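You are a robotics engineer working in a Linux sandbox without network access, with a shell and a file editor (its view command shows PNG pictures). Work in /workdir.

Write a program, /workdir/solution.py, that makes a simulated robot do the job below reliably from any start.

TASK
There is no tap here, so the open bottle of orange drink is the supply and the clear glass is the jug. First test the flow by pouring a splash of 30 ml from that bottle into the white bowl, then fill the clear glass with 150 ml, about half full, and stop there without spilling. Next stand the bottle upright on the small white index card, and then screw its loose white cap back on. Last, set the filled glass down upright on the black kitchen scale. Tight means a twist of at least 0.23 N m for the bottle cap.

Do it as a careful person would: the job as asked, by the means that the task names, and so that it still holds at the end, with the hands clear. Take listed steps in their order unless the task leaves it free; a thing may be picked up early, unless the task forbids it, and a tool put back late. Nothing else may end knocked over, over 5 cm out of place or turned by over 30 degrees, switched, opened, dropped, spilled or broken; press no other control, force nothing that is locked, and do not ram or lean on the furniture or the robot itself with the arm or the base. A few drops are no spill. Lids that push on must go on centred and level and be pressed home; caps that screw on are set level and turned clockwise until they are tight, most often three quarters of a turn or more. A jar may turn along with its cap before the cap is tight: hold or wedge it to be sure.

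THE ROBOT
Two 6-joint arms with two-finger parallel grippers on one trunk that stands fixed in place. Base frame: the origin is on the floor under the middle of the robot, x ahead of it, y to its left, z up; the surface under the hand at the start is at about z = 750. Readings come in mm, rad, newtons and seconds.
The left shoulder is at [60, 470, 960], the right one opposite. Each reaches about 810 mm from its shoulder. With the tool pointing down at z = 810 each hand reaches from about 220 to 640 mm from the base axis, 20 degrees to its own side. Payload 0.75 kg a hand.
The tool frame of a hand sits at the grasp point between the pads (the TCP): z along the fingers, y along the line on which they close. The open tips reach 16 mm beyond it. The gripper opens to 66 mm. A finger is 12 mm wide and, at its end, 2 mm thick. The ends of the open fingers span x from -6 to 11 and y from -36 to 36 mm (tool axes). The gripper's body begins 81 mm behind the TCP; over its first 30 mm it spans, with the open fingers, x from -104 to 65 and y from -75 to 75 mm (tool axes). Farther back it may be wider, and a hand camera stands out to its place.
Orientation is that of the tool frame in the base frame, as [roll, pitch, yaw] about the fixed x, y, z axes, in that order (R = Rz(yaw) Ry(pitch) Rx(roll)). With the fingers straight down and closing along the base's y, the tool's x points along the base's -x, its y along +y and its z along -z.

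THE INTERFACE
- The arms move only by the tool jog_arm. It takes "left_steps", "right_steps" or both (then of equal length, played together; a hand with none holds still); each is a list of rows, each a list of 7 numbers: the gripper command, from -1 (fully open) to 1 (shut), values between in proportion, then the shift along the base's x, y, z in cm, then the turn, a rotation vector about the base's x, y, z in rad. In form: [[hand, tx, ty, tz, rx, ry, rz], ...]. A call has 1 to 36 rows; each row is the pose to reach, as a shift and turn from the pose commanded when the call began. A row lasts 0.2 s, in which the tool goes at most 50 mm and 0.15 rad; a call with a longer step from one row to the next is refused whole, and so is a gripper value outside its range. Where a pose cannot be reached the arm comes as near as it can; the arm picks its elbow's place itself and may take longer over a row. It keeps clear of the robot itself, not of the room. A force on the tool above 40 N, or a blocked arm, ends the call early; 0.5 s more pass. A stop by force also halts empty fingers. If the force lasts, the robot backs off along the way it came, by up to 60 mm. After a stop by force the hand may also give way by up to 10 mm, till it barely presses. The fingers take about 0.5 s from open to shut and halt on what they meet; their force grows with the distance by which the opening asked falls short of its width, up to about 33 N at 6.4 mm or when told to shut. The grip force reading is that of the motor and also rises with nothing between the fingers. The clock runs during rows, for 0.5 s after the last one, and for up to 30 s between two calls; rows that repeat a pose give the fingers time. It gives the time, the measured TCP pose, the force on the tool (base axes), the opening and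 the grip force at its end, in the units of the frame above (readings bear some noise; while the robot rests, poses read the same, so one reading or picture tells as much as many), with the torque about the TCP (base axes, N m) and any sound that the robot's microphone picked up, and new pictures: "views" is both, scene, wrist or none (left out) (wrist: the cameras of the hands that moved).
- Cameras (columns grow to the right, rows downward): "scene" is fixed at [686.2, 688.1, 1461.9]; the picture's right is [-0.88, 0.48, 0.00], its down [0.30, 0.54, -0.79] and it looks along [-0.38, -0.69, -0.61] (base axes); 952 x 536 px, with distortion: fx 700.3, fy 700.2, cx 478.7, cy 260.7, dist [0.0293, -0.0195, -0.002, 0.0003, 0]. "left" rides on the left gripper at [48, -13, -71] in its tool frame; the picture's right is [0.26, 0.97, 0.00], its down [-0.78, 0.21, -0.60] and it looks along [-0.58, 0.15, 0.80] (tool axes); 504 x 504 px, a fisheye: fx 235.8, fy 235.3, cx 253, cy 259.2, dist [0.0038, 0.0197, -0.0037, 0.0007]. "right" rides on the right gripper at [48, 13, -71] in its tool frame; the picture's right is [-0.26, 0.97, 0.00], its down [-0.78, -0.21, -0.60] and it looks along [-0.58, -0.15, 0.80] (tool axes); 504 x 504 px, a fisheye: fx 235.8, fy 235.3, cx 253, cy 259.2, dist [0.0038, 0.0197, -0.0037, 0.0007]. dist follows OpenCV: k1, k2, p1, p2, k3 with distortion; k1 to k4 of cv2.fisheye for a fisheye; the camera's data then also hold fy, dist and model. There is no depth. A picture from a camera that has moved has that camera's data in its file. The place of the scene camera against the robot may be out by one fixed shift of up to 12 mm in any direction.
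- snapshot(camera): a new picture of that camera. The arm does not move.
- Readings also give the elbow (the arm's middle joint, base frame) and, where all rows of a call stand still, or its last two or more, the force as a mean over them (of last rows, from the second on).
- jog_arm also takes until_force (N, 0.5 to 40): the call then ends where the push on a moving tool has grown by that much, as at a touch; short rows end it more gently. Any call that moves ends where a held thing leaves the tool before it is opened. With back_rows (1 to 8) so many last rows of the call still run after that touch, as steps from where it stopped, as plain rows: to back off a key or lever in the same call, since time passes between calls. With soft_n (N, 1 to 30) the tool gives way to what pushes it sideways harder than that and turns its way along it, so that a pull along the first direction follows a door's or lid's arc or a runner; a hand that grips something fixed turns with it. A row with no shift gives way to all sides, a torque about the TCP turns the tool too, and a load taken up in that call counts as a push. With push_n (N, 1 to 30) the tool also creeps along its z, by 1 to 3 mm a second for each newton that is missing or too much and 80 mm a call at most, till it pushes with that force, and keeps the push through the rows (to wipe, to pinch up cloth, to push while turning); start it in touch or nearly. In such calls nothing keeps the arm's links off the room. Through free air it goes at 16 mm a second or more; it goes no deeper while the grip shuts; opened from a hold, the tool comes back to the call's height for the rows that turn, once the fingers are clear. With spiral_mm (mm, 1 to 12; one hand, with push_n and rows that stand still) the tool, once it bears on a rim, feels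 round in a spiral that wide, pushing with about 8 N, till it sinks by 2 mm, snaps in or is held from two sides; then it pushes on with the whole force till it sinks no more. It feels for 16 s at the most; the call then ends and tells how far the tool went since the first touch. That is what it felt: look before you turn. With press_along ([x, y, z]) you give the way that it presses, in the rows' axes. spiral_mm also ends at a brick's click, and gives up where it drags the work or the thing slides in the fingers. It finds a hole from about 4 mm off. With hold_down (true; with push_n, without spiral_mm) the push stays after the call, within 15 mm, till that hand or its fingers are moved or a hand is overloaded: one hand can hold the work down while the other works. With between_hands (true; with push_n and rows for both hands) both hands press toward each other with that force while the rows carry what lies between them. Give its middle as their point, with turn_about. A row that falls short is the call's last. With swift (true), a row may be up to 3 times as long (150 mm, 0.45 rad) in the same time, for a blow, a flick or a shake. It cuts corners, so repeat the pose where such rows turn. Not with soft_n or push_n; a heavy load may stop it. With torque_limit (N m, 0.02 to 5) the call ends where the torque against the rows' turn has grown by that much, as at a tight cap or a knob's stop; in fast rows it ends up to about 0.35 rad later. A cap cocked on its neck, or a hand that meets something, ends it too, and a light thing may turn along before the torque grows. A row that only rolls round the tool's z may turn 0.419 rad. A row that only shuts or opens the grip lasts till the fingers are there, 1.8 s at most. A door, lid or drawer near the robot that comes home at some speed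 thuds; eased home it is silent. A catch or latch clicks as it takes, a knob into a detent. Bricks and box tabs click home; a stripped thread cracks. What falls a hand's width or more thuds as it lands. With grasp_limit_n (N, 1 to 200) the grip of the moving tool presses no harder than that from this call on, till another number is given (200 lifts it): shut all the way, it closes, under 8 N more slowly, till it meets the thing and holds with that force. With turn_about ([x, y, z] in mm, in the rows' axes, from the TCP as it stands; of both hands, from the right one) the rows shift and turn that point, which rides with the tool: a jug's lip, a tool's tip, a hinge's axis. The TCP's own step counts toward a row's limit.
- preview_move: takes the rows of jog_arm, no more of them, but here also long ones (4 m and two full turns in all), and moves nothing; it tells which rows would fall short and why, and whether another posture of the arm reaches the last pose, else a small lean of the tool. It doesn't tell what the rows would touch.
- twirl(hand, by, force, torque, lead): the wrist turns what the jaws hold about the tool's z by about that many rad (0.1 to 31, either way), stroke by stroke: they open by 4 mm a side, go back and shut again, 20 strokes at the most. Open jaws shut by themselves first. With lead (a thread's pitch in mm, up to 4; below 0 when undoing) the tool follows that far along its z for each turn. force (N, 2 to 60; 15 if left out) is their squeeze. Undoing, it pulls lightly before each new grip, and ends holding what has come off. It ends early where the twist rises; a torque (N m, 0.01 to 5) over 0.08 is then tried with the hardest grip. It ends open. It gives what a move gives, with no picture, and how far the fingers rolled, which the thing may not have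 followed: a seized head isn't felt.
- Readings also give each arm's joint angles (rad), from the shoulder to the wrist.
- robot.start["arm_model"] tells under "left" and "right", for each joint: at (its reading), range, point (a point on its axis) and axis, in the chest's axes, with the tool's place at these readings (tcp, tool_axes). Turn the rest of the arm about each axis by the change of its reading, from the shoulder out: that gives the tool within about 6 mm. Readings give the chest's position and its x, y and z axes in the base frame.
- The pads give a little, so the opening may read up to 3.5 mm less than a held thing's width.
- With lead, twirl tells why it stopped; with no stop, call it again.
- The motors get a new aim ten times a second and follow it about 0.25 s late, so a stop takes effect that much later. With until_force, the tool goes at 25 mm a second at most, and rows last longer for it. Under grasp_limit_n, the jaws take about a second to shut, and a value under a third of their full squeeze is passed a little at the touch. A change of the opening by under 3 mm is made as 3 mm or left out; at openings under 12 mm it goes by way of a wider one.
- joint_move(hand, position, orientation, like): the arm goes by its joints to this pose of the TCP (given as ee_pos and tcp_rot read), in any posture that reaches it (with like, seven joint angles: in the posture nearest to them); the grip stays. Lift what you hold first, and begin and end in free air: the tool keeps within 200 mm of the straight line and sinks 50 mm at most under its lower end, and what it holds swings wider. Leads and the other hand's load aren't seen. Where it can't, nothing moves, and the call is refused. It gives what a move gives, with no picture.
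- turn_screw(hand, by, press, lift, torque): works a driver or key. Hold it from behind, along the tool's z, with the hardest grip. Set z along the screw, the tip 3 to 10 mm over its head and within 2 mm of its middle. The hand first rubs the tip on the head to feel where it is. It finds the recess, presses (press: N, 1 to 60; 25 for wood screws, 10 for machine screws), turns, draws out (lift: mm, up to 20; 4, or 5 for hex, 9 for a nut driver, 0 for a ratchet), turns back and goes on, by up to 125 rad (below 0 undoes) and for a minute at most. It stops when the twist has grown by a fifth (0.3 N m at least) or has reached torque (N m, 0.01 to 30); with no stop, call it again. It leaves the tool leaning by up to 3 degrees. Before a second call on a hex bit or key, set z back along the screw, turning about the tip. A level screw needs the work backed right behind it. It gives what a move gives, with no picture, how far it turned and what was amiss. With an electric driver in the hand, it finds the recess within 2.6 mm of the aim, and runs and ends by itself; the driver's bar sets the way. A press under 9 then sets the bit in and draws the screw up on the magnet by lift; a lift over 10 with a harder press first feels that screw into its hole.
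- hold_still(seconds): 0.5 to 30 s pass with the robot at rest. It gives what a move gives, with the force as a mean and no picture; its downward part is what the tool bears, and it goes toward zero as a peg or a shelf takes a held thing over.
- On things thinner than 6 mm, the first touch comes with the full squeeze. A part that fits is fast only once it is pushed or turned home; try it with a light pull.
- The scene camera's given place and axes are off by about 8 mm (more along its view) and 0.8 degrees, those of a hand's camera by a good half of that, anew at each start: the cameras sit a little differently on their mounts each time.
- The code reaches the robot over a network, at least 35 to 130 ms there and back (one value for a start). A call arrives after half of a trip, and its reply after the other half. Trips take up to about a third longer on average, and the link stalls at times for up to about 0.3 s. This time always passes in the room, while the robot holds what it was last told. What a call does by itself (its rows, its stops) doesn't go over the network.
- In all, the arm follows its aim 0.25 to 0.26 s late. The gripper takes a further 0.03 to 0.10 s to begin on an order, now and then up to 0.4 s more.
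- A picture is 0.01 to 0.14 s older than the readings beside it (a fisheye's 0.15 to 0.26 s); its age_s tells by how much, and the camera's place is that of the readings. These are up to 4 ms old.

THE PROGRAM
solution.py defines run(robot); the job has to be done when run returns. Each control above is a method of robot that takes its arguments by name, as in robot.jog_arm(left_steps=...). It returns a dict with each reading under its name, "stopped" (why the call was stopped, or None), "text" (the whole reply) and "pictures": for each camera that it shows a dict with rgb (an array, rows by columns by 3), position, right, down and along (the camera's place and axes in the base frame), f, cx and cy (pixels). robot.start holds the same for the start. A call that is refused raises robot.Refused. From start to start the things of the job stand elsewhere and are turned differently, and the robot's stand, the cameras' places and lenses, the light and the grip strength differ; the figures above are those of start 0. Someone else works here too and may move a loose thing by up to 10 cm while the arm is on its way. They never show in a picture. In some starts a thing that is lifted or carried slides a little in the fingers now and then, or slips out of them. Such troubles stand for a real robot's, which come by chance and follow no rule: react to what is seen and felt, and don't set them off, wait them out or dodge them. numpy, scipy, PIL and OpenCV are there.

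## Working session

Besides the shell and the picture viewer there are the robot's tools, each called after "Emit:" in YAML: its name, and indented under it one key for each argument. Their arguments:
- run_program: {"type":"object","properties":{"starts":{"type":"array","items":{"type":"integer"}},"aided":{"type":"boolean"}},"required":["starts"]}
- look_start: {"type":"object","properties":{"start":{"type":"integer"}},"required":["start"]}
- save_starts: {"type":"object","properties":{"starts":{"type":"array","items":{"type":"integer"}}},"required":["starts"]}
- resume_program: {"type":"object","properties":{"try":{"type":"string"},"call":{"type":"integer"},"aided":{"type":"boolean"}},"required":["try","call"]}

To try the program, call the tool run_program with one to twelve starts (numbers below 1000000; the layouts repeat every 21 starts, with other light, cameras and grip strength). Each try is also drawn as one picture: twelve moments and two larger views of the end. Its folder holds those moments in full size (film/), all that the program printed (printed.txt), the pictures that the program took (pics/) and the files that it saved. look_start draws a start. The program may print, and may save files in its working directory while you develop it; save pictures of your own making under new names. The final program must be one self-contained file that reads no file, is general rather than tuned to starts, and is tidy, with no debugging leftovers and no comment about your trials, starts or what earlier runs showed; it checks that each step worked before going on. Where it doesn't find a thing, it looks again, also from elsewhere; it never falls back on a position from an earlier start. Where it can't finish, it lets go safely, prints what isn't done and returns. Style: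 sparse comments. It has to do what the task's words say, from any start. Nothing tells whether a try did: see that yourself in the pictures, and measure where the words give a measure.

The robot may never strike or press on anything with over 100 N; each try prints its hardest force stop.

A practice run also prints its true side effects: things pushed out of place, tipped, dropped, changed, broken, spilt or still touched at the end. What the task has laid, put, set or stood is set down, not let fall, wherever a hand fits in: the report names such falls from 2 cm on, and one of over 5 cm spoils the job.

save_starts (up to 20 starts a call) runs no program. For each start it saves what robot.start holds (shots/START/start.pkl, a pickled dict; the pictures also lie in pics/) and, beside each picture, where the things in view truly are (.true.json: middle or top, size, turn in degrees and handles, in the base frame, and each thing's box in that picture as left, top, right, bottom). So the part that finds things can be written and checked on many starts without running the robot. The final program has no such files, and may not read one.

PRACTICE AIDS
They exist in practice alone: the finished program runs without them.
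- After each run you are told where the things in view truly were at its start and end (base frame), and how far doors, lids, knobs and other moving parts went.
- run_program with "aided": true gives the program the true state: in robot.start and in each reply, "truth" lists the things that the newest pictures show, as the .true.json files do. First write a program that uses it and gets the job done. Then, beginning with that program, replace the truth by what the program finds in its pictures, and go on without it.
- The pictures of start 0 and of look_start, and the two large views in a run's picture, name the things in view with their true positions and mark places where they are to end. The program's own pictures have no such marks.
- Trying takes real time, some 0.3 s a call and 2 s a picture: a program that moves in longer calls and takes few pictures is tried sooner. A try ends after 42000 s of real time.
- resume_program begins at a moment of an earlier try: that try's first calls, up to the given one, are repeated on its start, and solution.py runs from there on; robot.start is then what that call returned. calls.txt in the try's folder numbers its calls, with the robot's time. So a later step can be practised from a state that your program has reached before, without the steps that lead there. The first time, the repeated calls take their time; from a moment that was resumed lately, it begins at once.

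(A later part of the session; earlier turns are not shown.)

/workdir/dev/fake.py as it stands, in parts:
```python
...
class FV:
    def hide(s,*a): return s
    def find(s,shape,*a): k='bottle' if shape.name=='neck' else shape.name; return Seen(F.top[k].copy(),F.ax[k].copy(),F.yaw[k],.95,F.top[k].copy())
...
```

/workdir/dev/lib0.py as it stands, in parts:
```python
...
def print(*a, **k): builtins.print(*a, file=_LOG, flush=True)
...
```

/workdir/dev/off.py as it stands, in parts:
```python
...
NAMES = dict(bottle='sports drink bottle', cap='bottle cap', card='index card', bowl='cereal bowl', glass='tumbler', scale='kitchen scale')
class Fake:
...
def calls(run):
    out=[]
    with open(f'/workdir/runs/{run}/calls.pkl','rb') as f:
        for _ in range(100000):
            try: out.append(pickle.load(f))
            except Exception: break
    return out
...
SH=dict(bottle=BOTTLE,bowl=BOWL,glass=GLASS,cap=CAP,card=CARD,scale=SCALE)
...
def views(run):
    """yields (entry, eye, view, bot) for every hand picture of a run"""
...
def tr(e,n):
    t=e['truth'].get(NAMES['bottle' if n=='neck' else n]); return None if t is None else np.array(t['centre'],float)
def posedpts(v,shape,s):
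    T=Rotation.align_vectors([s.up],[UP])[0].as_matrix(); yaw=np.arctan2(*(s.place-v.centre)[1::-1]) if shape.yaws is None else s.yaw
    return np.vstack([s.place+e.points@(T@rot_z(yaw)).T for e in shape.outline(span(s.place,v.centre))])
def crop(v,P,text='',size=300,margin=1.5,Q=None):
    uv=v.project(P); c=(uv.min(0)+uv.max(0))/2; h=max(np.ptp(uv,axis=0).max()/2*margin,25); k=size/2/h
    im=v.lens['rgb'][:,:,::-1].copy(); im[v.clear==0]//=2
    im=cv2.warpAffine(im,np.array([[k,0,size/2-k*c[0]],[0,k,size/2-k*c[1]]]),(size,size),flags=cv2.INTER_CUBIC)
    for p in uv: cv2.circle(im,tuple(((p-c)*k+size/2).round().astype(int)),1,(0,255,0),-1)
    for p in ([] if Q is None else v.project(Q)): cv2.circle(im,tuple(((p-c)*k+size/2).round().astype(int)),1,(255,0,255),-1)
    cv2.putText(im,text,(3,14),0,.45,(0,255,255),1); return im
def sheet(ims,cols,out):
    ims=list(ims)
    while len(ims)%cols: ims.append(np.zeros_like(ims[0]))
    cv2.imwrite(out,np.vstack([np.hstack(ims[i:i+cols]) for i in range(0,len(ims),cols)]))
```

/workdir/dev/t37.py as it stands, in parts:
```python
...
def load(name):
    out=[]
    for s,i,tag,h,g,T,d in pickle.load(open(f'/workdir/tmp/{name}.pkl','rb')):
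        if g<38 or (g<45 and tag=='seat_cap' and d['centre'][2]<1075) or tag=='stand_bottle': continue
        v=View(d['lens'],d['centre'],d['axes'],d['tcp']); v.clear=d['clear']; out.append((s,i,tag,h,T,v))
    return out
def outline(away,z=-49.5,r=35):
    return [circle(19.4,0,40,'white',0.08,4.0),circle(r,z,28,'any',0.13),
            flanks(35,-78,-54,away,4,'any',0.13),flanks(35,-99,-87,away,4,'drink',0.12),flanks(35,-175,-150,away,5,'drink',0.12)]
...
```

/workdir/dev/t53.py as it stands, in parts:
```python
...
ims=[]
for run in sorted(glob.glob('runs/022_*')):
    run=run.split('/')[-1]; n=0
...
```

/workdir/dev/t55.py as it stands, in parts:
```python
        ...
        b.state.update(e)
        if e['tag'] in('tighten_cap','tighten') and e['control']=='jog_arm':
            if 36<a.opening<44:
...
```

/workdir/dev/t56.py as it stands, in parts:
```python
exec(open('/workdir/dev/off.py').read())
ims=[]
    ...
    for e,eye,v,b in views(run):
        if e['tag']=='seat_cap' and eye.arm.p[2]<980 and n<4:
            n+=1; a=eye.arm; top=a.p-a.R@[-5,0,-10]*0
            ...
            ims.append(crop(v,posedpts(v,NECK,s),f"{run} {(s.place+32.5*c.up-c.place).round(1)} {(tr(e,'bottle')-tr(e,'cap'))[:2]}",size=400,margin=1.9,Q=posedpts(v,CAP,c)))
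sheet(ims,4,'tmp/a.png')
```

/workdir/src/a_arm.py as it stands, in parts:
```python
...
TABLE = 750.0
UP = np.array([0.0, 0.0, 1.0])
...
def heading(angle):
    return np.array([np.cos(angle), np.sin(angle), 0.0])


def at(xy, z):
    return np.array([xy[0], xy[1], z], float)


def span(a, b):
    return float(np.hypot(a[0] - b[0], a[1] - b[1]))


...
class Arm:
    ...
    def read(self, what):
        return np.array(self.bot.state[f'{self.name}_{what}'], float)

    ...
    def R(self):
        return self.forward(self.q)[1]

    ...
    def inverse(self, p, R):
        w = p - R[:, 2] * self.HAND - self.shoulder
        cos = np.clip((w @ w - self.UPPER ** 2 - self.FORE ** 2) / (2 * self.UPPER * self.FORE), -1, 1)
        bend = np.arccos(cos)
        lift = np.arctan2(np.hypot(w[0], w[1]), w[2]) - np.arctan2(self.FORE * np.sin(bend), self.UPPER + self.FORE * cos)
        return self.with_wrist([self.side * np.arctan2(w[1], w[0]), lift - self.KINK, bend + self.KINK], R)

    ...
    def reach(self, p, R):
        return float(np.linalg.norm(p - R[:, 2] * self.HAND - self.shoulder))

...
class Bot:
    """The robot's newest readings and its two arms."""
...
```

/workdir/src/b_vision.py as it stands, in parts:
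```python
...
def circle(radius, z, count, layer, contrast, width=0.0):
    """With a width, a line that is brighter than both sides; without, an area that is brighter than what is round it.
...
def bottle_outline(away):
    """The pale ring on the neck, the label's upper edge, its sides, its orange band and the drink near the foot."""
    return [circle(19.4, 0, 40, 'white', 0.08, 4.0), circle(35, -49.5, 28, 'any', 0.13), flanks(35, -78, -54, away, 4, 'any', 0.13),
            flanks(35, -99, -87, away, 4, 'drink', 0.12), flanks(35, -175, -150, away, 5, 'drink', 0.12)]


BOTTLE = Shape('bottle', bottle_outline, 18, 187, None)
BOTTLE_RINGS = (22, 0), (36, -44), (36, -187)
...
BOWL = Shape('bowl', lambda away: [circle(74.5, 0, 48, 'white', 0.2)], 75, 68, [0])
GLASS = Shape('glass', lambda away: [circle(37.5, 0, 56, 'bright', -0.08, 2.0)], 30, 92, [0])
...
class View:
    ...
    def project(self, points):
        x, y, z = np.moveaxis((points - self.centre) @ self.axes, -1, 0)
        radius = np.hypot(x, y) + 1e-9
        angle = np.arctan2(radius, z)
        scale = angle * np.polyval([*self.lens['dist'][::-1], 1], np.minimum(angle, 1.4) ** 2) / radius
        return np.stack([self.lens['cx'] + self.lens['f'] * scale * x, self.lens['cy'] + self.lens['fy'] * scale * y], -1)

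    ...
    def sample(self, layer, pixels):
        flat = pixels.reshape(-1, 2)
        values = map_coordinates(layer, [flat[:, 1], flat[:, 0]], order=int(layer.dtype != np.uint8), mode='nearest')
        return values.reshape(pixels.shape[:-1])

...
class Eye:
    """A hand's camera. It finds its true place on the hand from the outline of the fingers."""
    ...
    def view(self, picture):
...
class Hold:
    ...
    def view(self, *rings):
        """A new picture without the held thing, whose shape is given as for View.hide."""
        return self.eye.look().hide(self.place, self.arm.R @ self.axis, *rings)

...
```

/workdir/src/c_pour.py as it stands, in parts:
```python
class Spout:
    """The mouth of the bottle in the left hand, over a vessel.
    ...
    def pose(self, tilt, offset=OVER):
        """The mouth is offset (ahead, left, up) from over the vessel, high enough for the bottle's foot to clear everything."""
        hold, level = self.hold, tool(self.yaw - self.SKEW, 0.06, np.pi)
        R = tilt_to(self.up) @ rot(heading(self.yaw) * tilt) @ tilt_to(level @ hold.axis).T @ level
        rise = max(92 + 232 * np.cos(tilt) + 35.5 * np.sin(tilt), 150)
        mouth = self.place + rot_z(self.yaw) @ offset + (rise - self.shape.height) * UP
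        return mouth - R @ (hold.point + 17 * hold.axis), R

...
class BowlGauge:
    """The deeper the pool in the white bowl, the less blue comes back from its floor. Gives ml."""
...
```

```bash
cd /workdir
cat > dev/t57.py <<'E'
exec(open('/workdir/dev/off.py').read())
def capped(away):
    ring,*rest=bottle_outline(away); near=ring.points[:,0]<0
    return [circle(20.0,21.5,36,'white',0.14),*rest[:1],ring._replace(points=ring.points[near],tangents=ring.tangents[near]),*rest[1:]]
C2=BOTTLE._replace(outline=capped)
C3=BOTTLE._replace(outline=lambda away:[circle(20.0,21.5,36,'any',0.13),*bottle_outline(away)[1:]])
ims=[]
for run in sorted(glob.glob('runs/02[0-2]_*')):
    run=run.split('/')[-1]; n=0
    for e,eye,v,b in views(run):
        c,t=tr(e,'cap'),tr(e,'bottle')
        if c is None or t is None or span(c,t)>5 or c[2]>957 or t[2]<850 or e['tag'] in('tighten_cap','seat_cap') or n>3: continue
        ring=t+UP*85
        if np.linalg.norm(v.project(ring)-252)>190 or np.linalg.norm(ring-v.centre)>420: continue
        n+=1; out=[v.find(S,ring+[-8,5,0],130) for S in (BOTTLE,C2,C3)]
        print(run,e['i'],e['tag'][:8],eye.arm.name[0],'d%.0f'%np.linalg.norm(ring-v.centre),*['%.2f %s'%(s.score,(s.level-ring).round().astype(int)) if s else None for s in out])
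        if out[1]: ims.append(crop(v,posedpts(v,C2,out[1]),f'{run} {out[1].score:.2f}',size=260,margin=1.15))
sheet(ims[:24],6,'tmp/a.png')
E
python3 dev/t57.py
```

```text
022_start1 366 hold_bot l d240 0.69 [ 23 -17   5] 0.73 [  9   2 -10] 0.81 [  7   6 -10]
022_start1 370 hold_bot l d138 0.60 [7 1 0] 0.70 [ 6  2 -4] 0.78 [ 6  4 -4]
022_start1 373 hold_bot l d80 0.45 [  44 -129   13] 0.62 [ 7  1 -1] 0.72 [ 7  1 -1]
022_start1 400 cap_bott r d187 0.70 [ 4 -3 -4] 0.81 [ 3 -4 -9] 0.86 [ 0 -4 -9]
022_start11 458 cap_bott r d174 0.64 [ 26 -18  11] 0.74 [ 10 -18  -9] 0.84 [  7 -19  -8]
022_start11 463 cap_bott r d94 0.48 [  6 -12  13] 0.61 [  5 -13  -3] 0.73 [  5 -13  -3]
022_start11 467 survey r d300 0.67 [16 11  9] 0.80 [  2   3 -13] 0.78 [ -2   1 -11]
022_start11 469 survey r d324 0.69 [ 7 -1 -7] 0.68 [ 10  -6 -12] 0.67 [  4  -5 -13]
022_start12 212 hold_bot l d259 0.66 [ -6 -11  -2] 0.77 [-8 -8 -5] 0.82 [-8 -7 -6]
022_start12 215 hold_bot l d157 0.52 [  3 -31  15] 0.79 [-7 -8 -1] 0.81 [-7 -8 -1]
022_start41 318 hold_bot l d240 0.72 [39  2  6] 0.81 [23 22 -9] 0.84 [22 23 -9]
022_start41 323 hold_bot l d234 0.66 [29 -5 -6] 0.77 [17 18 -8] 0.80 [17 19 -8]
022_start41 325 hold_bot l d150 0.53 [ 45 -25   6] 0.80 [22 15 -3] 0.82 [22 15 -4]
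```

View /workdir/tmp/a.png

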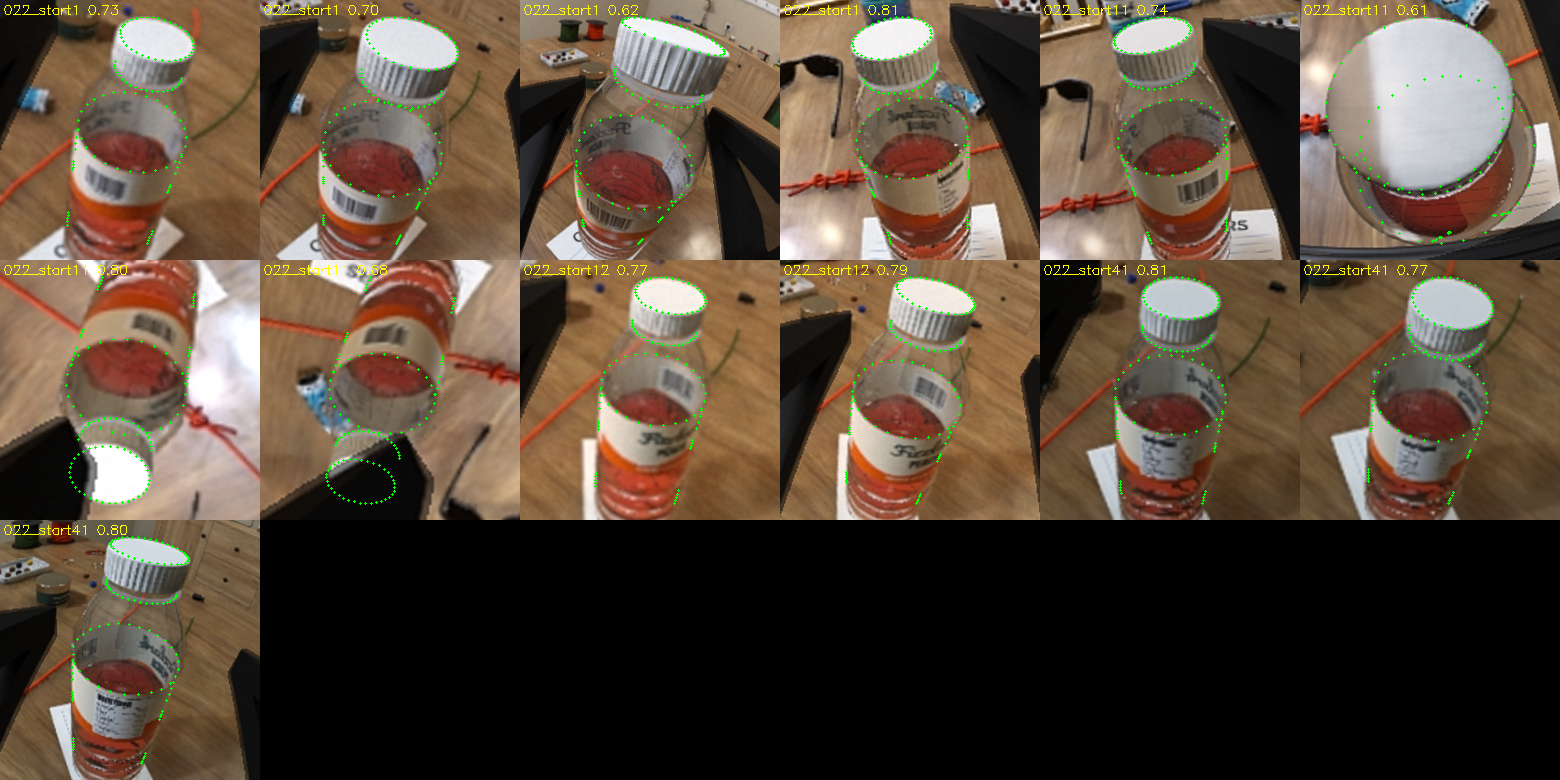

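```bash
cd /workdir; cat > dev/t58.py <<'E'
exec(open('/workdir/dev/off.py').read())
run='022_start25'; f=Fake.__new__(Fake); f.start=pickle.load(open(f'/workdir/runs/{run}/start.pkl','rb')); b=Bot(f); a=b.left; C=calls(run)
for e in C:
    b.state.update(e)
    if e['tag']=='take_bottle' and 33<a.opening<43: p,R=a.p,a.R; break
print(p,a.reach(p,R),a.q)
for z in (980,1020,1060,1084): print(z,a.reach(at(p,z),R),a.inverse(at(p,z),R))
b.state.update(C[-1]); print(a.p,a.q)
# visibility of bowl rim / floor by offsets
f=Fake(0); b=Bot(f); eye=Eye(b.left); pic=f.start['pictures']['left']
class H: pass
h=H(); h.arm=b.left; h.point=np.array([-4,0,5.]); h.axis=np.array([np.cos(.06),0,-np.sin(.06)]); b.state['left_grip_width']=34.8
Spout.SKEW=0
def vis(shape,tilt,off):
    place=np.array([420,300,TABLE+shape.height]); sp=Spout(h,shape,place); p,R=sp.pose(tilt,np.array(off,float)); q=b.left.inverse(p,R); b.state['left_joint angles']=np.insert(q,2,0)
    v=eye.view(pic).hide(p+R@h.point,R@h.axis,*BOTTLE_RINGS)
    fr=lambda P:(v.sample(v.clear,v.project(place+P))>0).mean()
    return '%3.0f/%3.0f/%3.0f'%(100*fr(shape.outline(0)[0].points),100*fr(BowlGauge.FLOOR),100*fr(BowlGauge.WALL)) if shape is BOWL else '%3.0f'%(100*fr(shape.outline(0)[0].points))
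for shape in (BOWL,GLASS):
  for tilt in (0.9,1.15,1.4):
    print(shape.name,tilt)
    for x in (-60,-40,-20,0,14): print('  ahead',x,*[f"{y}: {vis(shape,tilt,(x,y,0 if tilt<1.3 else -12))} " for y in (-30,0,14,30,60,90)])
E
python3 dev/t58.py
```

```text
[543.49 -84.42 945.45] 562.9892282018484 [ 1.01  1.02  0.95 -2.07  0.7  -1.02]
980 563.3410747727619 [ 1.01  0.96  0.95 -2.    0.68 -1.11]
1020 566.3867694324254 [ 1.01  0.9   0.92 -1.9   0.65 -1.24]
1060 572.2191701175941 [ 1.01  0.86  0.87 -1.77  0.62 -1.4 ]
1084 577.0227571658238 [ 1.01  0.84  0.82 -1.67  0.61 -1.51]
[ 545.59   85.26 1083.78] [ 0.84  0.36  1.48 -1.45  0.55 -1.51]
bowl 0.9
  ahead -60 -30:  10/  0/  4  0:  23/  0/  7  14:  31/  0/ 21  30:  38/  0/ 31  60:  50/ 10/ 46  90:  40/ 62/ 51 
  ahead -40 -30:  17/  0/  4  0:  19/  0/  1  14:  27/  0/ 14  30:  35/  0/ 27  60:  35/  1/ 40  90:  33/ 47/ 35 
  ahead -20 -30:  23/  0/  4  0:  10/  0/  0  14:  23/  0/  4  30:  29/  0/ 21  60:  29/  0/ 29  90:  29/ 32/ 29 
  ahead 0 -30:  21/  0/  4  0:   0/  0/  0  14:  15/  0/  0  30:  21/  0/ 13  60:  23/  0/ 21  90:  23/ 14/ 23 
  ahead 14 -30:  21/  0/  3  0:   0/  0/  0  14:  10/  0/  0  30:  17/  0/  7  60:  19/  0/ 17  90:  19/  4/ 19 
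bowl 1.15
  ahead -60 -30:  35/  0/ 32  0:  48/ 30/ 47  14:  54/ 56/ 54  30:  58/ 84/ 61  60:  48/100/ 54  90:  60/ 93/ 62 
  ahead -40 -30:  33/  0/ 28  0:  46/ 18/ 43  14:  40/ 42/ 50  30:  35/ 71/ 41  60:  35/100/ 40  90:  48/ 71/ 55 
  ahead -20 -30:  29/  0/ 23  0:  31/  7/ 35  14:  31/ 28/ 33  30:  29/ 57/ 32  60:  29/ 83/ 32  90:  35/ 43/ 43 
  ahead 0 -30:  25/  0/ 18  0:  27/  0/ 26  14:  25/ 16/ 26  30:  27/ 36/ 26  60:  27/ 49/ 27  90:  29/ 17/ 31 
  ahead 14 -30:  19/  0/ 11  0:  21/  0/ 21  14:  23/  7/ 21  30:  23/ 21/ 22  60:  23/ 27/ 24  90:  25/  3/ 26 
bowl 1.4
  ahead -60 -30:  48/ 56/ 49  0:  60/100/ 63  14:  67/100/ 71  30:  54/100/ 66  60:  65/ 95/ 65  90:  52/ 52/ 52 
  ahead -40 -30:  46/ 43/ 46  0:  56/ 93/ 59  14:  44/100/ 51  30:  42/100/ 49  60:  52/ 76/ 59  90:  48/ 30/ 46 
  ahead -20 -30:  42/ 29/ 42  0:  33/ 83/ 37  14:  33/ 99/ 35  30:  31/ 92/ 35  60:  38/ 51/ 50  90:  42/  9/ 41 
  ahead 0 -30:  33/ 16/ 33  0:  29/ 68/ 30  14:  27/ 78/ 29  30:  27/ 67/ 30  60:  29/ 26/ 37  90:  38/  0/ 34 
  ahead 14 -30:  25/  8/ 26  0:  25/ 46/ 26  14:  25/ 53/ 26  30:  25/ 47/ 26  60:  25/ 10/ 30  90:  35/  0/ 30 
glass 0.9
  ahead -60 -30:   0  0:   0  14:  12  30:  32  60:  57  90:  91 
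  ahead -40 -30:   0  0:   0  14:   0  30:  23  60:  52  90:  77 
  ahead -20 -30:   0  0:   0  14:   0  30:  12  60:  45  90:  50 
  ahead 0 -30:   0  0:   0  14:   0  30:   0  60:  34  90:  32 
  ahead 14 -30:   0  0:   0  14:   0  30:   0  60:  23  90:  25 
glass 1.15
  ahead -60 -30:  21  0:  48  14:  61  30:  75  60: 100  90:  77 
  ahead -40 -30:   9  0:  43  14:  55  30:  68  60: 100  90:  64 
  ahead -20 -30:   0  0:  38  14:  48  30:  62  60:  73  90:  54 
  ahead 0 -30:   0  0:  30  14:  43  30:  41  60:  48  90:  41 
  ahead 14 -30:   0  0:  25  14:  32  30:  30  60:  32  90:  34 
glass 1.4
  ahead -60 -30:  43  0:  70  14:  86  30: 100  60:  96  90:  57 
  ahead -40 -30:  38  0:  61  14:  75  30: 100  60:  77  90:  50 
  ahead -20 -30:  30  0:  55  14:  68  30:  88  60:  64  90:  41 
  ahead 0 -30:  23  0:  50  14:  61  30:  57  60:  54  90:  32 
  ahead 14 -30:  14  0:  45  14:  43  30:  39  60:  48  90:  25 
```

```bash
cd /workdir; grep "held.*bottle" runs/022_start25/log.txt | tail -2 | cut -c1-150; cat > dev/t59.py <<'E'
exec(open('/workdir/dev/off.py').read())
for run in sorted(glob.glob('runs/01[5-9]_*')+glob.glob('runs/02*')):
    run=run.split('/')[-1]; last={}
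    try: C=calls(run)
    except Exception: continue
    for i,e in enumerate(C):
        for n,v in NAMES.items():
            t=e.get('truth',{}).get(v)
            if not t: continue
            c=np.array(t['centre'],float)
            if n in last and span(c,last[n])>15 and abs(c[2]-last[n][2])<3 and c[2]<{'bottle':856,'cap':760,'glass':800}.get(n,900): print(run,i,'t%.0f'%e['t'],e['tag'],n,last[n],(c-last[n]))
            last[n]=c
E
python3 dev/t59.py
```

```text
  held dry bottle 0.51 at [-5.6 -0.6 10.6] axis [ 53.9   5.9 -18.7]
  held put_back bottle 0.77 at [-3.1 -0.2  8.2] axis [ 50.6   5.3 -26.3]
017_start12 17 t33 take_bottle glass [490.  94. 796.] [-15.  30.   0.]
020_start49 119 t198 take_bottle bottle [532.  43. 852.] [ 3. 15.  0.]
021_start25 550 t654 tighten_cap bottle [ 530. -203.  856.] [  7. -15.  -2.]
021_start25 565 t675 tighten_cap bottle [ 530. -221.  854.] [-26. -25.   0.]
```

```bash
cd /workdir; cat > dev/t60.py <<'E'
exec(open('/workdir/dev/off.py').read())
rng=np.random.default_rng(0)
for run in sorted(glob.glob('runs/022_*')+glob.glob('runs/021_*')):
    run=run.split('/')[-1]; done=set()
    for e,eye,v,b in views(run):
        a=eye.arm
        if a.name!='left' or not 30<a.opening<43: continue
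        ax=a.R@[1,0,-.06]; tilt=np.arccos(ax[2]/np.linalg.norm(ax))
        if not 1.05<tilt<1.25: continue
        for n in ('bowl','glass'):
            t=tr(e,n); S=SH[n]; d=span(t,a.p); key=(n,d>50)
            if d>110 or key in done or span(tr(e,'glass' if n=='bowl' else 'bowl'),a.p)<d: continue
            done.add(key); v.hide(a.p+a.R@[-4,0,5],ax,*BOTTLE_RINGS); top=at(t,TABLE+S.height)
            s=v.find(S,top,30); out=[]
            if not s: print(run,n,'none'); continue
            vis=(v.sample(v.clear,v.project(posedpts(v,S,s)))>0).mean()
            for k in range(3):
                near=s.level+heading(rng.uniform(0,6.3))*rng.uniform(60,100)
                out.append(' '.join('%.2f@%.0f'%(f.score,span(f.level,s.level)) if f else '-' for f in (v.find(S,near,25),v.find(S,near,130))))
            print(run[2:],n,'d%.0f'%d,'vis %.2f'%vis,'%.2f'%s.score,(s.level-top).round().astype(int),'|',' | '.join(out),flush=True)
E
timeout 560 python3 dev/t60.py
```

```text
1_start1 bowl d26 vis 0.25 0.54 [-5  9  1] | 0.01@23 0.27@59 | 0.27@53 0.34@214 | 0.33@63 0.34@172
1_start25 bowl d31 vis 0.35 0.68 [-11 -19   8] | 0.42@1 0.66@0 | 0.12@99 0.68@0 | 0.68@1 0.39@182
1_start25 glass d21 vis 0.50 0.79 [-16 -20  12] | 0.31@88 0.79@0 | 0.38@69 0.79@0 | 0.45@113 0.79@0
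1_start32 bowl d24 vis 0.27 0.55 [-8  2 14] | 0.23@167 0.52@1 | 0.53@0 0.41@146 | 0.36@11 0.52@1
1_start32 glass d27 vis 0.39 0.65 [-3  7  5] | 0.28@45 0.66@0 | 0.27@53 0.66@0 | 0.38@76 0.66@0
1_start36 bowl d24 vis 0.29 0.59 [6 0 0] | 0.34@51 0.60@1 | 0.34@109 0.46@159 | - 0.29@95
1_start36 glass d29 vis 0.45 0.74 [-2  1  5] | - 0.73@0 | 0.28@63 0.74@0 | 0.32@45 0.74@0
1_start41 bowl d56 vis 0.25 0.57 [-3 28 -5] | 0.48@0 0.37@93 | 0.09@88 0.57@0 | 0.18@40 0.37@163
1_start41 bowl d50 vis 0.25 0.55 [-2 27 -6] | 0.36@149 0.38@244 | 0.39@99 0.42@209 | 0.35@101 0.41@205
1_start41 glass d35 vis 0.34 0.57 [ 1 21 -6] | 0.34@124 0.57@0 | - 0.57@0 | 0.28@107 0.45@101
1_start43 bowl d33 vis 0.21 0.53 [-5 10  1] | 0.45@0 0.34@53 | 0.33@120 0.39@202 | 0.18@68 0.53@1
1_start49 bowl d24 vis 0.27 0.53 [ 0 -4  2] | 0.27@86 0.38@170 | 0.10@100 0.31@52 | - 0.51@1
1_start49 glass d25 vis 0.45 0.71 [-6 -4  4] | - 0.71@0 | - 0.71@0 | 0.21@71 0.71@0
1_start54 bowl d16 vis 0.29 0.61 [  7 -25  -3] | 0.33@68 0.45@200 | 0.36@73 0.35@72 | - 0.61@1
1_start56 bowl d43 vis 0.27 0.59 [ 8 20  5] | 0.21@87 0.59@0 | 0.13@59 0.32@86 | 0.28@55 0.47@196
1_start56 glass d46 vis 0.43 0.71 [ 7 22 10] | 0.40@111 0.71@0 | 0.29@118 0.71@0 | 0.37@53 0.71@0
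2_start0 bowl d97 vis 0.71 0.86 [-4  7 -1] | 0.29@147 0.86@0 | 0.22@68 0.86@0 | 0.86@0 0.86@0
2_start0 bowl d31 vis 0.50 0.54 [-6  6 -2] | 0.29@74 0.53@0 | 0.30@123 0.54@0 | 0.26@140 0.54@0
2_start0 glass d105 vis 1.00 1.00 [-8  7 -2] | 0.29@99 1.00@0 | 0.40@73 1.00@0 | 0.38@73 1.00@0
2_start0 glass d31 vis 0.54 0.77 [-5  7  2] | 0.36@74 0.76@1 | 0.30@55 0.76@1 | 0.25@84 0.76@1
2_start1 bowl d94 vis 0.71 0.86 [-8  5 -2] | 0.30@100 0.86@0 | 0.21@35 0.86@0 | 0.26@100 0.86@0
2_start1 bowl d32 vis 0.48 0.59 [-6  7  0] | 0.33@80 0.57@0 | 0.24@60 0.58@0 | 0.13@63 0.58@1
2_start1 glass d83 vis 1.00 1.00 [-9  6 -3] | 0.38@70 1.00@0 | 0.32@72 1.00@0 | 0.38@71 1.00@0
2_start1 glass d28 vis 0.57 0.80 [-2  3  0] | 0.35@90 0.80@0 | 0.18@73 0.80@0 | 0.25@82 0.80@0
2_start11 bowl d100 vis 0.96 0.98 [-2  6  0] | 0.28@112 0.98@0 | 0.34@113 0.98@0 | 0.29@112 0.98@0
2_start11 bowl d34 vis 0.46 0.57 [1 1 0] | 0.24@29 0.57@0 | 0.17@101 0.57@0 | 0.27@107 0.57@0
2_start11 glass d108 vis 1.00 1.00 [-7  8 -4] | 1.00@0 1.00@0 | 1.00@0 1.00@0 | 0.26@69 1.00@0
2_start11 glass d35 vis 0.70 0.84 [-3  4  1] | 0.17@72 0.84@0 | 0.36@78 0.84@0 | 0.27@108 0.84@0
2_start12 bowl d83 vis 0.85 0.77 [ -2 -15   5] | 0.74@0 0.77@1 | 0.09@133 0.77@0 | 0.21@8 0.77@0
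2_start12 bowl d13 vis 0.52 0.57 [  1 -24   6] | 0.24@91 0.57@0 | 0.13@62 0.57@1 | 0.26@154 0.37@211
2_start12 glass d98 vis 1.00 0.92 [-10  -7   4] | 0.91@1 0.93@1 | 0.31@133 0.93@0 | 0.32@98 0.93@0
2_start12 glass d17 vis 0.59 0.81 [ -7 -21   7] | - 0.81@0 | 0.21@71 0.81@0 | - 0.81@0
2_start19 bowl d42 vis 0.33 0.45 [ 3 -2 -4] | 0.11@59 0.28@65 | 0.25@70 0.43@174 | 0.28@50 0.43@174
2_start19 bowl d101 vis 0.65 0.85 [-6  7 -5] | 0.29@9 0.86@0 | 0.24@92 0.85@0 | 0.38@17 0.86@0
2_start25 bowl d99 vis 1.00 0.83 [ -8 -20   8] | 0.18@57 0.83@1 | 0.82@1 0.83@1 | 0.13@62 0.83@1
2_start25 bowl d13 vis 0.46 0.60 [ -2 -11  11] | 0.28@46 0.35@82 | 0.26@37 0.40@206 | 0.26@46 0.40@206
2_start25 glass d15 vis 0.52 0.70 [ -6 -12  18] | 0.27@115 0.70@0 | 0.29@88 0.70@0 | 0.29@91 0.70@0
2_start36 bowl d102 vis 0.90 0.93 [-3  4  1] | 0.92@0 0.93@0 | 0.28@76 0.93@0 | 0.88@0 0.93@0
2_start36 bowl d31 vis 0.50 0.55 [ 3 -1  2] | 0.53@0 0.56@0 | 0.13@60 0.56@0 | 0.27@136 0.56@0
2_start36 glass d30 vis 0.59 0.81 [-4  2  5] | 0.44@120 0.81@0 | 0.42@121 0.81@0 | - 0.81@1
2_start41 bowl d95 vis 0.62 0.83 [ -9  23 -11] | 0.29@81 0.83@0 | 0.24@41 0.83@0 | 0.30@38 0.83@0
2_start41 bowl d46 vis 0.50 0.58 [-11  10 -11] | 0.18@65 0.58@0 | 0.26@70 0.38@192 | 0.12@59 0.58@0
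2_start41 glass d104 vis 1.00 0.98 [ -9  14 -12] | 0.30@144 0.98@0 | 0.23@75 0.98@0 | 0.49@118 0.99@0
2_start45 bowl d95 vis 0.69 0.81 [-14  10  -6] | 0.39@10 0.80@0 | 0.78@1 0.81@0 | 0.81@0 0.81@0
2_start45 bowl d44 vis 0.52 0.62 [-10   5  -7] | 0.34@129 0.62@0 | 0.61@0 0.62@0 | 0.61@0 0.62@0
2_start7 bowl d93 vis 0.85 0.90 [-1 -4  3] | 0.24@55 0.90@0 | 0.23@86 0.90@0 | 0.26@84 0.90@0
2_start7 bowl d20 vis 0.50 0.55 [ 1 -5  4] | 0.30@70 0.55@0 | 0.25@44 0.40@192 | 0.15@54 0.55@0
2_start9 bowl d103 vis 0.77 0.89 [-9 19 -8] | 0.34@143 0.89@0 | 0.34@129 0.89@0 | 0.19@88 0.89@0
2_start9 bowl d44 vis 0.52 0.61 [-10   9  -8] | 0.60@0 0.61@0 | 0.57@1 0.61@0 | 0.07@51 0.61@0
2_start9 glass d100 vis 1.00 0.99 [ -6  15 -10] | 0.20@67 0.99@0 | 0.36@148 0.99@0 | 0.32@81 0.99@0
```

```bash
cd /workdir; for s in 0 1 2 7 9 11 12 19 25 36 41 45; do echo -n "$s: "; awk '/DID pour/{exit} 1' runs/022_start$s/log.txt | grep -h "held \(take_bottle\|hoist_bottle\|put_back\) bottle\|TROUBLE" | sed 's/  held \(...\)[a-z_]* bottle \([0-9.]*\) at \[ *\([-0-9.]*\) *\([-0-9.]*\) *\([-0-9.]*\) *\].*/\1 \2 x\3 z\5;/; s/TROUBLE \([A-Za-z]*\).*/\1!/' | tr '\n' ' '; echo; done; grep -h "set_opening\[0\]\|pick_up\|^hoist" runs/022_start{41,45,36}/log.txt | grep " l \[" | cut -c1-110 | head -16
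```

```text
0: tak 0.76 x-1.7 z6.9; tak 0.75 x-1.4 z6.8; hoi 0.76 x-1.4 z6.5; put 0.68 x-3.6 z3.9; 
1: tak 0.73 x-0.8 z8.8; tak 0.74 x-3.9 z9.7; hoi 0.8 x-4.4 z10.5; put 0.76 x-9.1 z13.2; 
2: tak 0.78 x-2.4 z11.7; tak 0.77 x-2.4 z10.5; tak 0.75 x-2.9 z10.5; hoi 0.8 x-3.2 z10.8; Trouble! 
7: tak 0.81 x-2.9 z9.3; Lost! tak 0.79 x0.7 z9.5; tak 0.77 x-4.3 z9.6; hoi 0.77 x-4.8 z10.1; Lost! Trouble! 
9: tak 0.75 x-3. z10.2; tak 0.75 x-4.6 z9.9; hoi 0.74 x-4.7 z9.8; put 0.79 x-6.1 z10.4; 
11: tak 0.76 x-2.7 z8.5; tak 0.79 x-2.8 z8.5; hoi 0.78 x-3.3 z9.; put 0.78 x-7.2 z9.7; 
12: tak 0.81 x-4. z9.3; tak 0.8 x-4.5 z10.1; hoi 0.79 x-5.1 z10.8; put 0.75 x-6.2 z9.1; 
19: tak 0.71 x-2.6 z8.7; tak 0.71 x-2.7 z9.; hoi 0.7 x-2.8 z8.6; Trouble! 
25: tak 0.77 x0.1 z8.1; tak 0.79 x-4.3 z8.; hoi 0.72 x-6.7 z10.9; put 0.77 x-3.1 z8.2; Trouble! 
36: tak 0.76 x-3.3 z11.5; tak 0.75 x-1.6 z9.9; tak 0.74 x-1.6 z10.1; hoi 0.76 x-1.8 z10.; put 0.71 x-8.4 z14.4; 
41: tak 0.77 x-2. z9.5; tak 0.77 x-3.2 z9.4; hoi 0.79 x-3.3 z9.7; put 0.7 x-5.1 z13.4; 
45: tak 0.73 x-1.4 z8.6; tak 0.77 x-4.6 z8.4; hoi 0.75 x-3.1 z6.9; Lost! Trouble! 
set_opening[0]  30.8 l [500.7  -5.1 934.1] F [-6, 12, 6] Tz 0.03 g 36.0 bottle[496,-30,852]y-4t0
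pick_up[42]  33.4 l [500.7  -5.4 974.1] F [-2, 1, -15] Tz 0.06 g 35.2 bottle[497,-28,890]y-4t1
hoist[1060]  36.9 l [ 500.1   -2.7 1060.7] F [0, 0, -14] Tz 0.05 g 35.2 bottle[498,-22,978]y-3t1
set_opening[0]  291.3 l [ 464.3 -208.2  923.6] F [-15, 14, 13] Tz -0.06 g 54.8 bottle[453,-234,855]y-20t2 cap[
set_opening[0]  27.5 l [538.9  25.2 936.9] F [-7, 12, 5] Tz 0.1 g 37.4 bottle[539,11,852]y-8t0
pick_up[42]  30.8 l [555.1   1.4 985.5] F [0, 0, -9] Tz 0.01 g 34.6 bottle[555,-12,898]y-6t1
hoist[1060]  37.6 l [ 519.    44.1 1057.2] F [5, -10, -2] Tz -0.06 g 34.6 bottle[520,32,971]y8t2
set_opening[0]  37.2 l [509.   19.  941.7] F [10, -16, -3] Tz -0.07 g 36.0 bottle[510,10,852]y-90t0
set_opening[0]  55.2 l [509.5  19.2 940.3] F [3, -2, 0] Tz -0.0 g 36.8 bottle[510,9,852]y-90t1
pick_up[42]  57.8 l [508.4  18.  982. ] F [0, 1, -16] Tz 0.07 g 36.8 bottle[509,9,895]y-90t1
hoist[1060]  60.9 l [ 507.5   19.9 1060.2] F [-1, 0, -16] Tz 0.11 g 36.8 bottle[508,11,972]y-89t1
```

```bash
cd /workdir; cat > dev/t61.py <<'E'
exec(open('/workdir/dev/off.py').read())
np.set_printoptions(precision=1)
for run in sys.argv[1:]:
    f=Fake.__new__(Fake); f.start=pickle.load(open(f'/workdir/runs/{run}/start.pkl','rb')); b=Bot(f); a=b.left; print(run); last=-9
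    for i,e in enumerate(calls(run)):
        b.state.update(e)
        if e['tag'] in('tighten_cap','seat_cap','hold_bottle') and e['control']=='jog_arm' and a.opening<62 and abs(a.opening-last)>1.3:
            last=a.opening; print(i,e['tag'][:5],a.p,'r%.0f'%a.reach(a.p,a.R),'g',a.opening,e['left_grip_force'],'F',a.read('ft_force').round(),tr(e,'bottle'),(e['stopped'] or '')[:10])
E
python3 dev/t61.py 022_start1 022_start41 022_start12 | cut -c1-150; for s in 0 1 11 12 41; do grep -h "find hold_bottle" runs/022_start$s/log.txt | head -4 | cut -c1-100;  grep -h -m1 -A0 "set_opening\[0\].* l \[.* 9[012][0-9]\.[0-9]*\] .*cap" runs/022_start$s/log.txt | cut -c1-130; done
```

```text
022_start1
148 hold_ [ 479.6 -188.6  927.4] r583 g 50.4 23.5 F [  8. -11.  -8.] [ 479. -199.  854.] 
152 seat_ [ 479.5 -188.8  930.2] r583 g 49.0 19.8 F [ 7. -9. -7.] [ 479. -199.  854.] 
177 seat_ [ 479.  -188.7  931. ] r583 g 47.6 20.8 F [ 3. -4. -5.] [ 479. -198.  854.] 
187 seat_ [ 479.9 -188.   932.1] r583 g 46.2 23.1 F [ 1.  0. -4.] [ 479. -198.  854.] 
196 seat_ [ 480.4 -187.7  933.9] r583 g 43.8 21.7 F [ 2. -3. -3.] [ 480. -198.  854.] 
200 seat_ [ 480.2 -188.1  936.4] r583 g 42.4 22.9 F [-2.  3. -2.] [ 479. -198.  854.] 
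255 hold_ [ 479.8 -188.2  919. ] r583 g 55.6 22.8 F [-5.  7. -1.] [ 479. -198.  854.] 
258 seat_ [ 479.8 -188.4  919.9] r583 g 54.0 19.0 F [-1.  3. -3.] [ 479. -198.  854.] 
264 seat_ [ 479.9 -188.5  922.6] r583 g 52.6 20.4 F [  9. -10.  -4.] [ 479. -198.  854.] 
274 seat_ [ 480.4 -188.3  926.3] r583 g 51.2 21.4 F [ 2. -0. -2.] [ 479. -198.  854.] 
284 seat_ [ 479.9 -188.8  928.5] r583 g 49.2 23.0 F [ 1. -1. -2.] [ 479. -198.  854.] 
297 tight [ 478.7 -189.7  930.1] r583 g 47.6 23.0 F [ 1. -2.  0.] [ 478. -199.  854.] 
308 tight [ 479.5 -189.5  932.5] r584 g 45.8 23.1 F [-5.  7.  1.] [ 479. -199.  854.] 
316 tight [ 480.5 -188.9  933. ] r584 g 44.4 20.7 F [  9. -10.  -2.] [ 479. -199.  854.] 
324 tight [ 480.2 -188.8  935. ] r583 g 43.0 22.3 F [-0.  1. -1.] [ 479. -199.  854.] stopped in
333 tight [ 480.4 -189.   937.5] r584 g 41.4 23.2 F [-2.  2.  3.] [ 480. -199.  854.] stopped in
344 tight [ 480.4 -189.   937.5] r584 g 40.0 19.6 F [-1.  2. -1.] [ 480. -199.  854.] 
374 hold_ [ 479.3 -190.2  917.1] r585 g 56.8 20.5 F [-1.  1.  4.] [ 479. -199.  854.] 
382 tight [ 480.7 -189.3  917.5] r585 g 58.8 23.8 F [-1.  0.  4.] [ 479. -199.  853.] 
383 tight [ 479.5 -190.3  918.4] r585 g 56.2 19.6 F [-4.  5.  6.] [ 479. -199.  854.] 
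022_start41
180 hold_ [ 464.3 -208.2  923.6] r592 g 54.8 32.3 F [-15.  14.  13.] [ 453. -234.  855.] 
022_start12
150 hold_ [ 433.  -226.2  910.6] r593 g 57.9 31.1 F [-4.  3. 11.] [ 457. -244.  854.] 
  find hold_bottle bottle 0.89 [ 481.9 -202.2  940.1] up [-1.8  0.1] d 6.23
  find hold_bottle bottle 0.89 [ 480.4 -203.5  943.4] up [-1.4 -0. ] d 2.02
  find hold_bottle bottle 0.85 [ 477.  -203.7  945. ] up [-1.2  0.3] d 3.42
set_opening[0]  251.7 l [ 474.8 -195.5  921.3] F [-3, 4, 5] Tz -0.03 g 54.8 bottle[471,-206,854]y-16t0 cap[445,-435,1099]y-135t3
  find hold_bottle bottle 0.86 [ 487.8 -195.6  937. ] up [-1.6 -0.2] d 7.89
  find hold_bottle bottle 0.85 [ 487.1 -195.8  940.2] up [-1.  -0.1] d 0.71
  find hold_bottle bottle 0.86 [ 484.2 -195.3  941.7] up [-0.8 -0.3] d 2.92
  find hold_bottle bottle 0.84 [ 484.9 -194.9  941.7] up [-0.8  0.1] d 0.77
set_opening[0]  260.2 l [ 479.6 -188.6  927.4] F [8, -11, -8] Tz 0.04 g 50.4 bottle[479,-199,854]y77t0 cap[450,-434,1088]y-124t4
  find hold_bottle bottle 0.84 [ 560.2 -158.1  940.2] up [-0.2  2.1] d 9.08
  find hold_bottle bottle 0.84 [ 560.8 -159.3  941.6] up [0.3 2. ] d 1.36
  find hold_bottle bottle 0.8 [ 558.7 -159.   943.3] up [0.7 1.9] d 2.12
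  find hold_bottle bottle 0.85 [ 562.9 -160.1  937.7] up [-0.2  1.5] d 22.49
set_opening[0]  270.7 l [ 549.9 -147.3  921.3] F [-13, 12, 8] Tz 0.06 g 55.1 bottle[551,-164,854]y170t0 cap[448,-432,1088]y-113t29
  find hold_bottle bottle 0.87 [ 450.2 -246.8  935.9] up [3.3 2.9] d 13.67
  find hold_bottle bottle 0.84 [ 449.3 -247.9  940.4] up [3.7 2.8] d 1.42
  find hold_bottle bottle 0.85 [ 447.1 -248.1  942.3] up [3.1 2. ] d 2.17
  find hold_bottle bottle 0.65 [ 449. -255.  939.] up [2.8 2.4] d 31.93
set_opening[0]  259.0 l [ 433.  -226.2  910.6] F [-4, 3, 11] Tz -0.12 g 57.9 bottle[457,-244,854]y-113t0 cap[450,-434,1101]y-136t5
  find hold_bottle bottle 0.86 [ 471.8 -216.7  933.9] up [2.3 2.1] d 19.94
  find hold_bottle bottle 0.85 [ 475.1 -219.   938.3] up [3.3 1.3] d 4.01
  find hold_bottle bottle 0.79 [ 469.8 -221.6  940.1] up [4.1 1.9] d 5.91
  find hold_bottle bottle 0.71 [ 492.2 -238.2  942.9] up [3.5 0.4] d 46.28
set_opening[0]  291.3 l [ 464.3 -208.2  923.6] F [-15, 14, 13] Tz -0.06 g 54.8 bottle[453,-234,855]y-20t2 cap[449,-434,1100]y-103t
```

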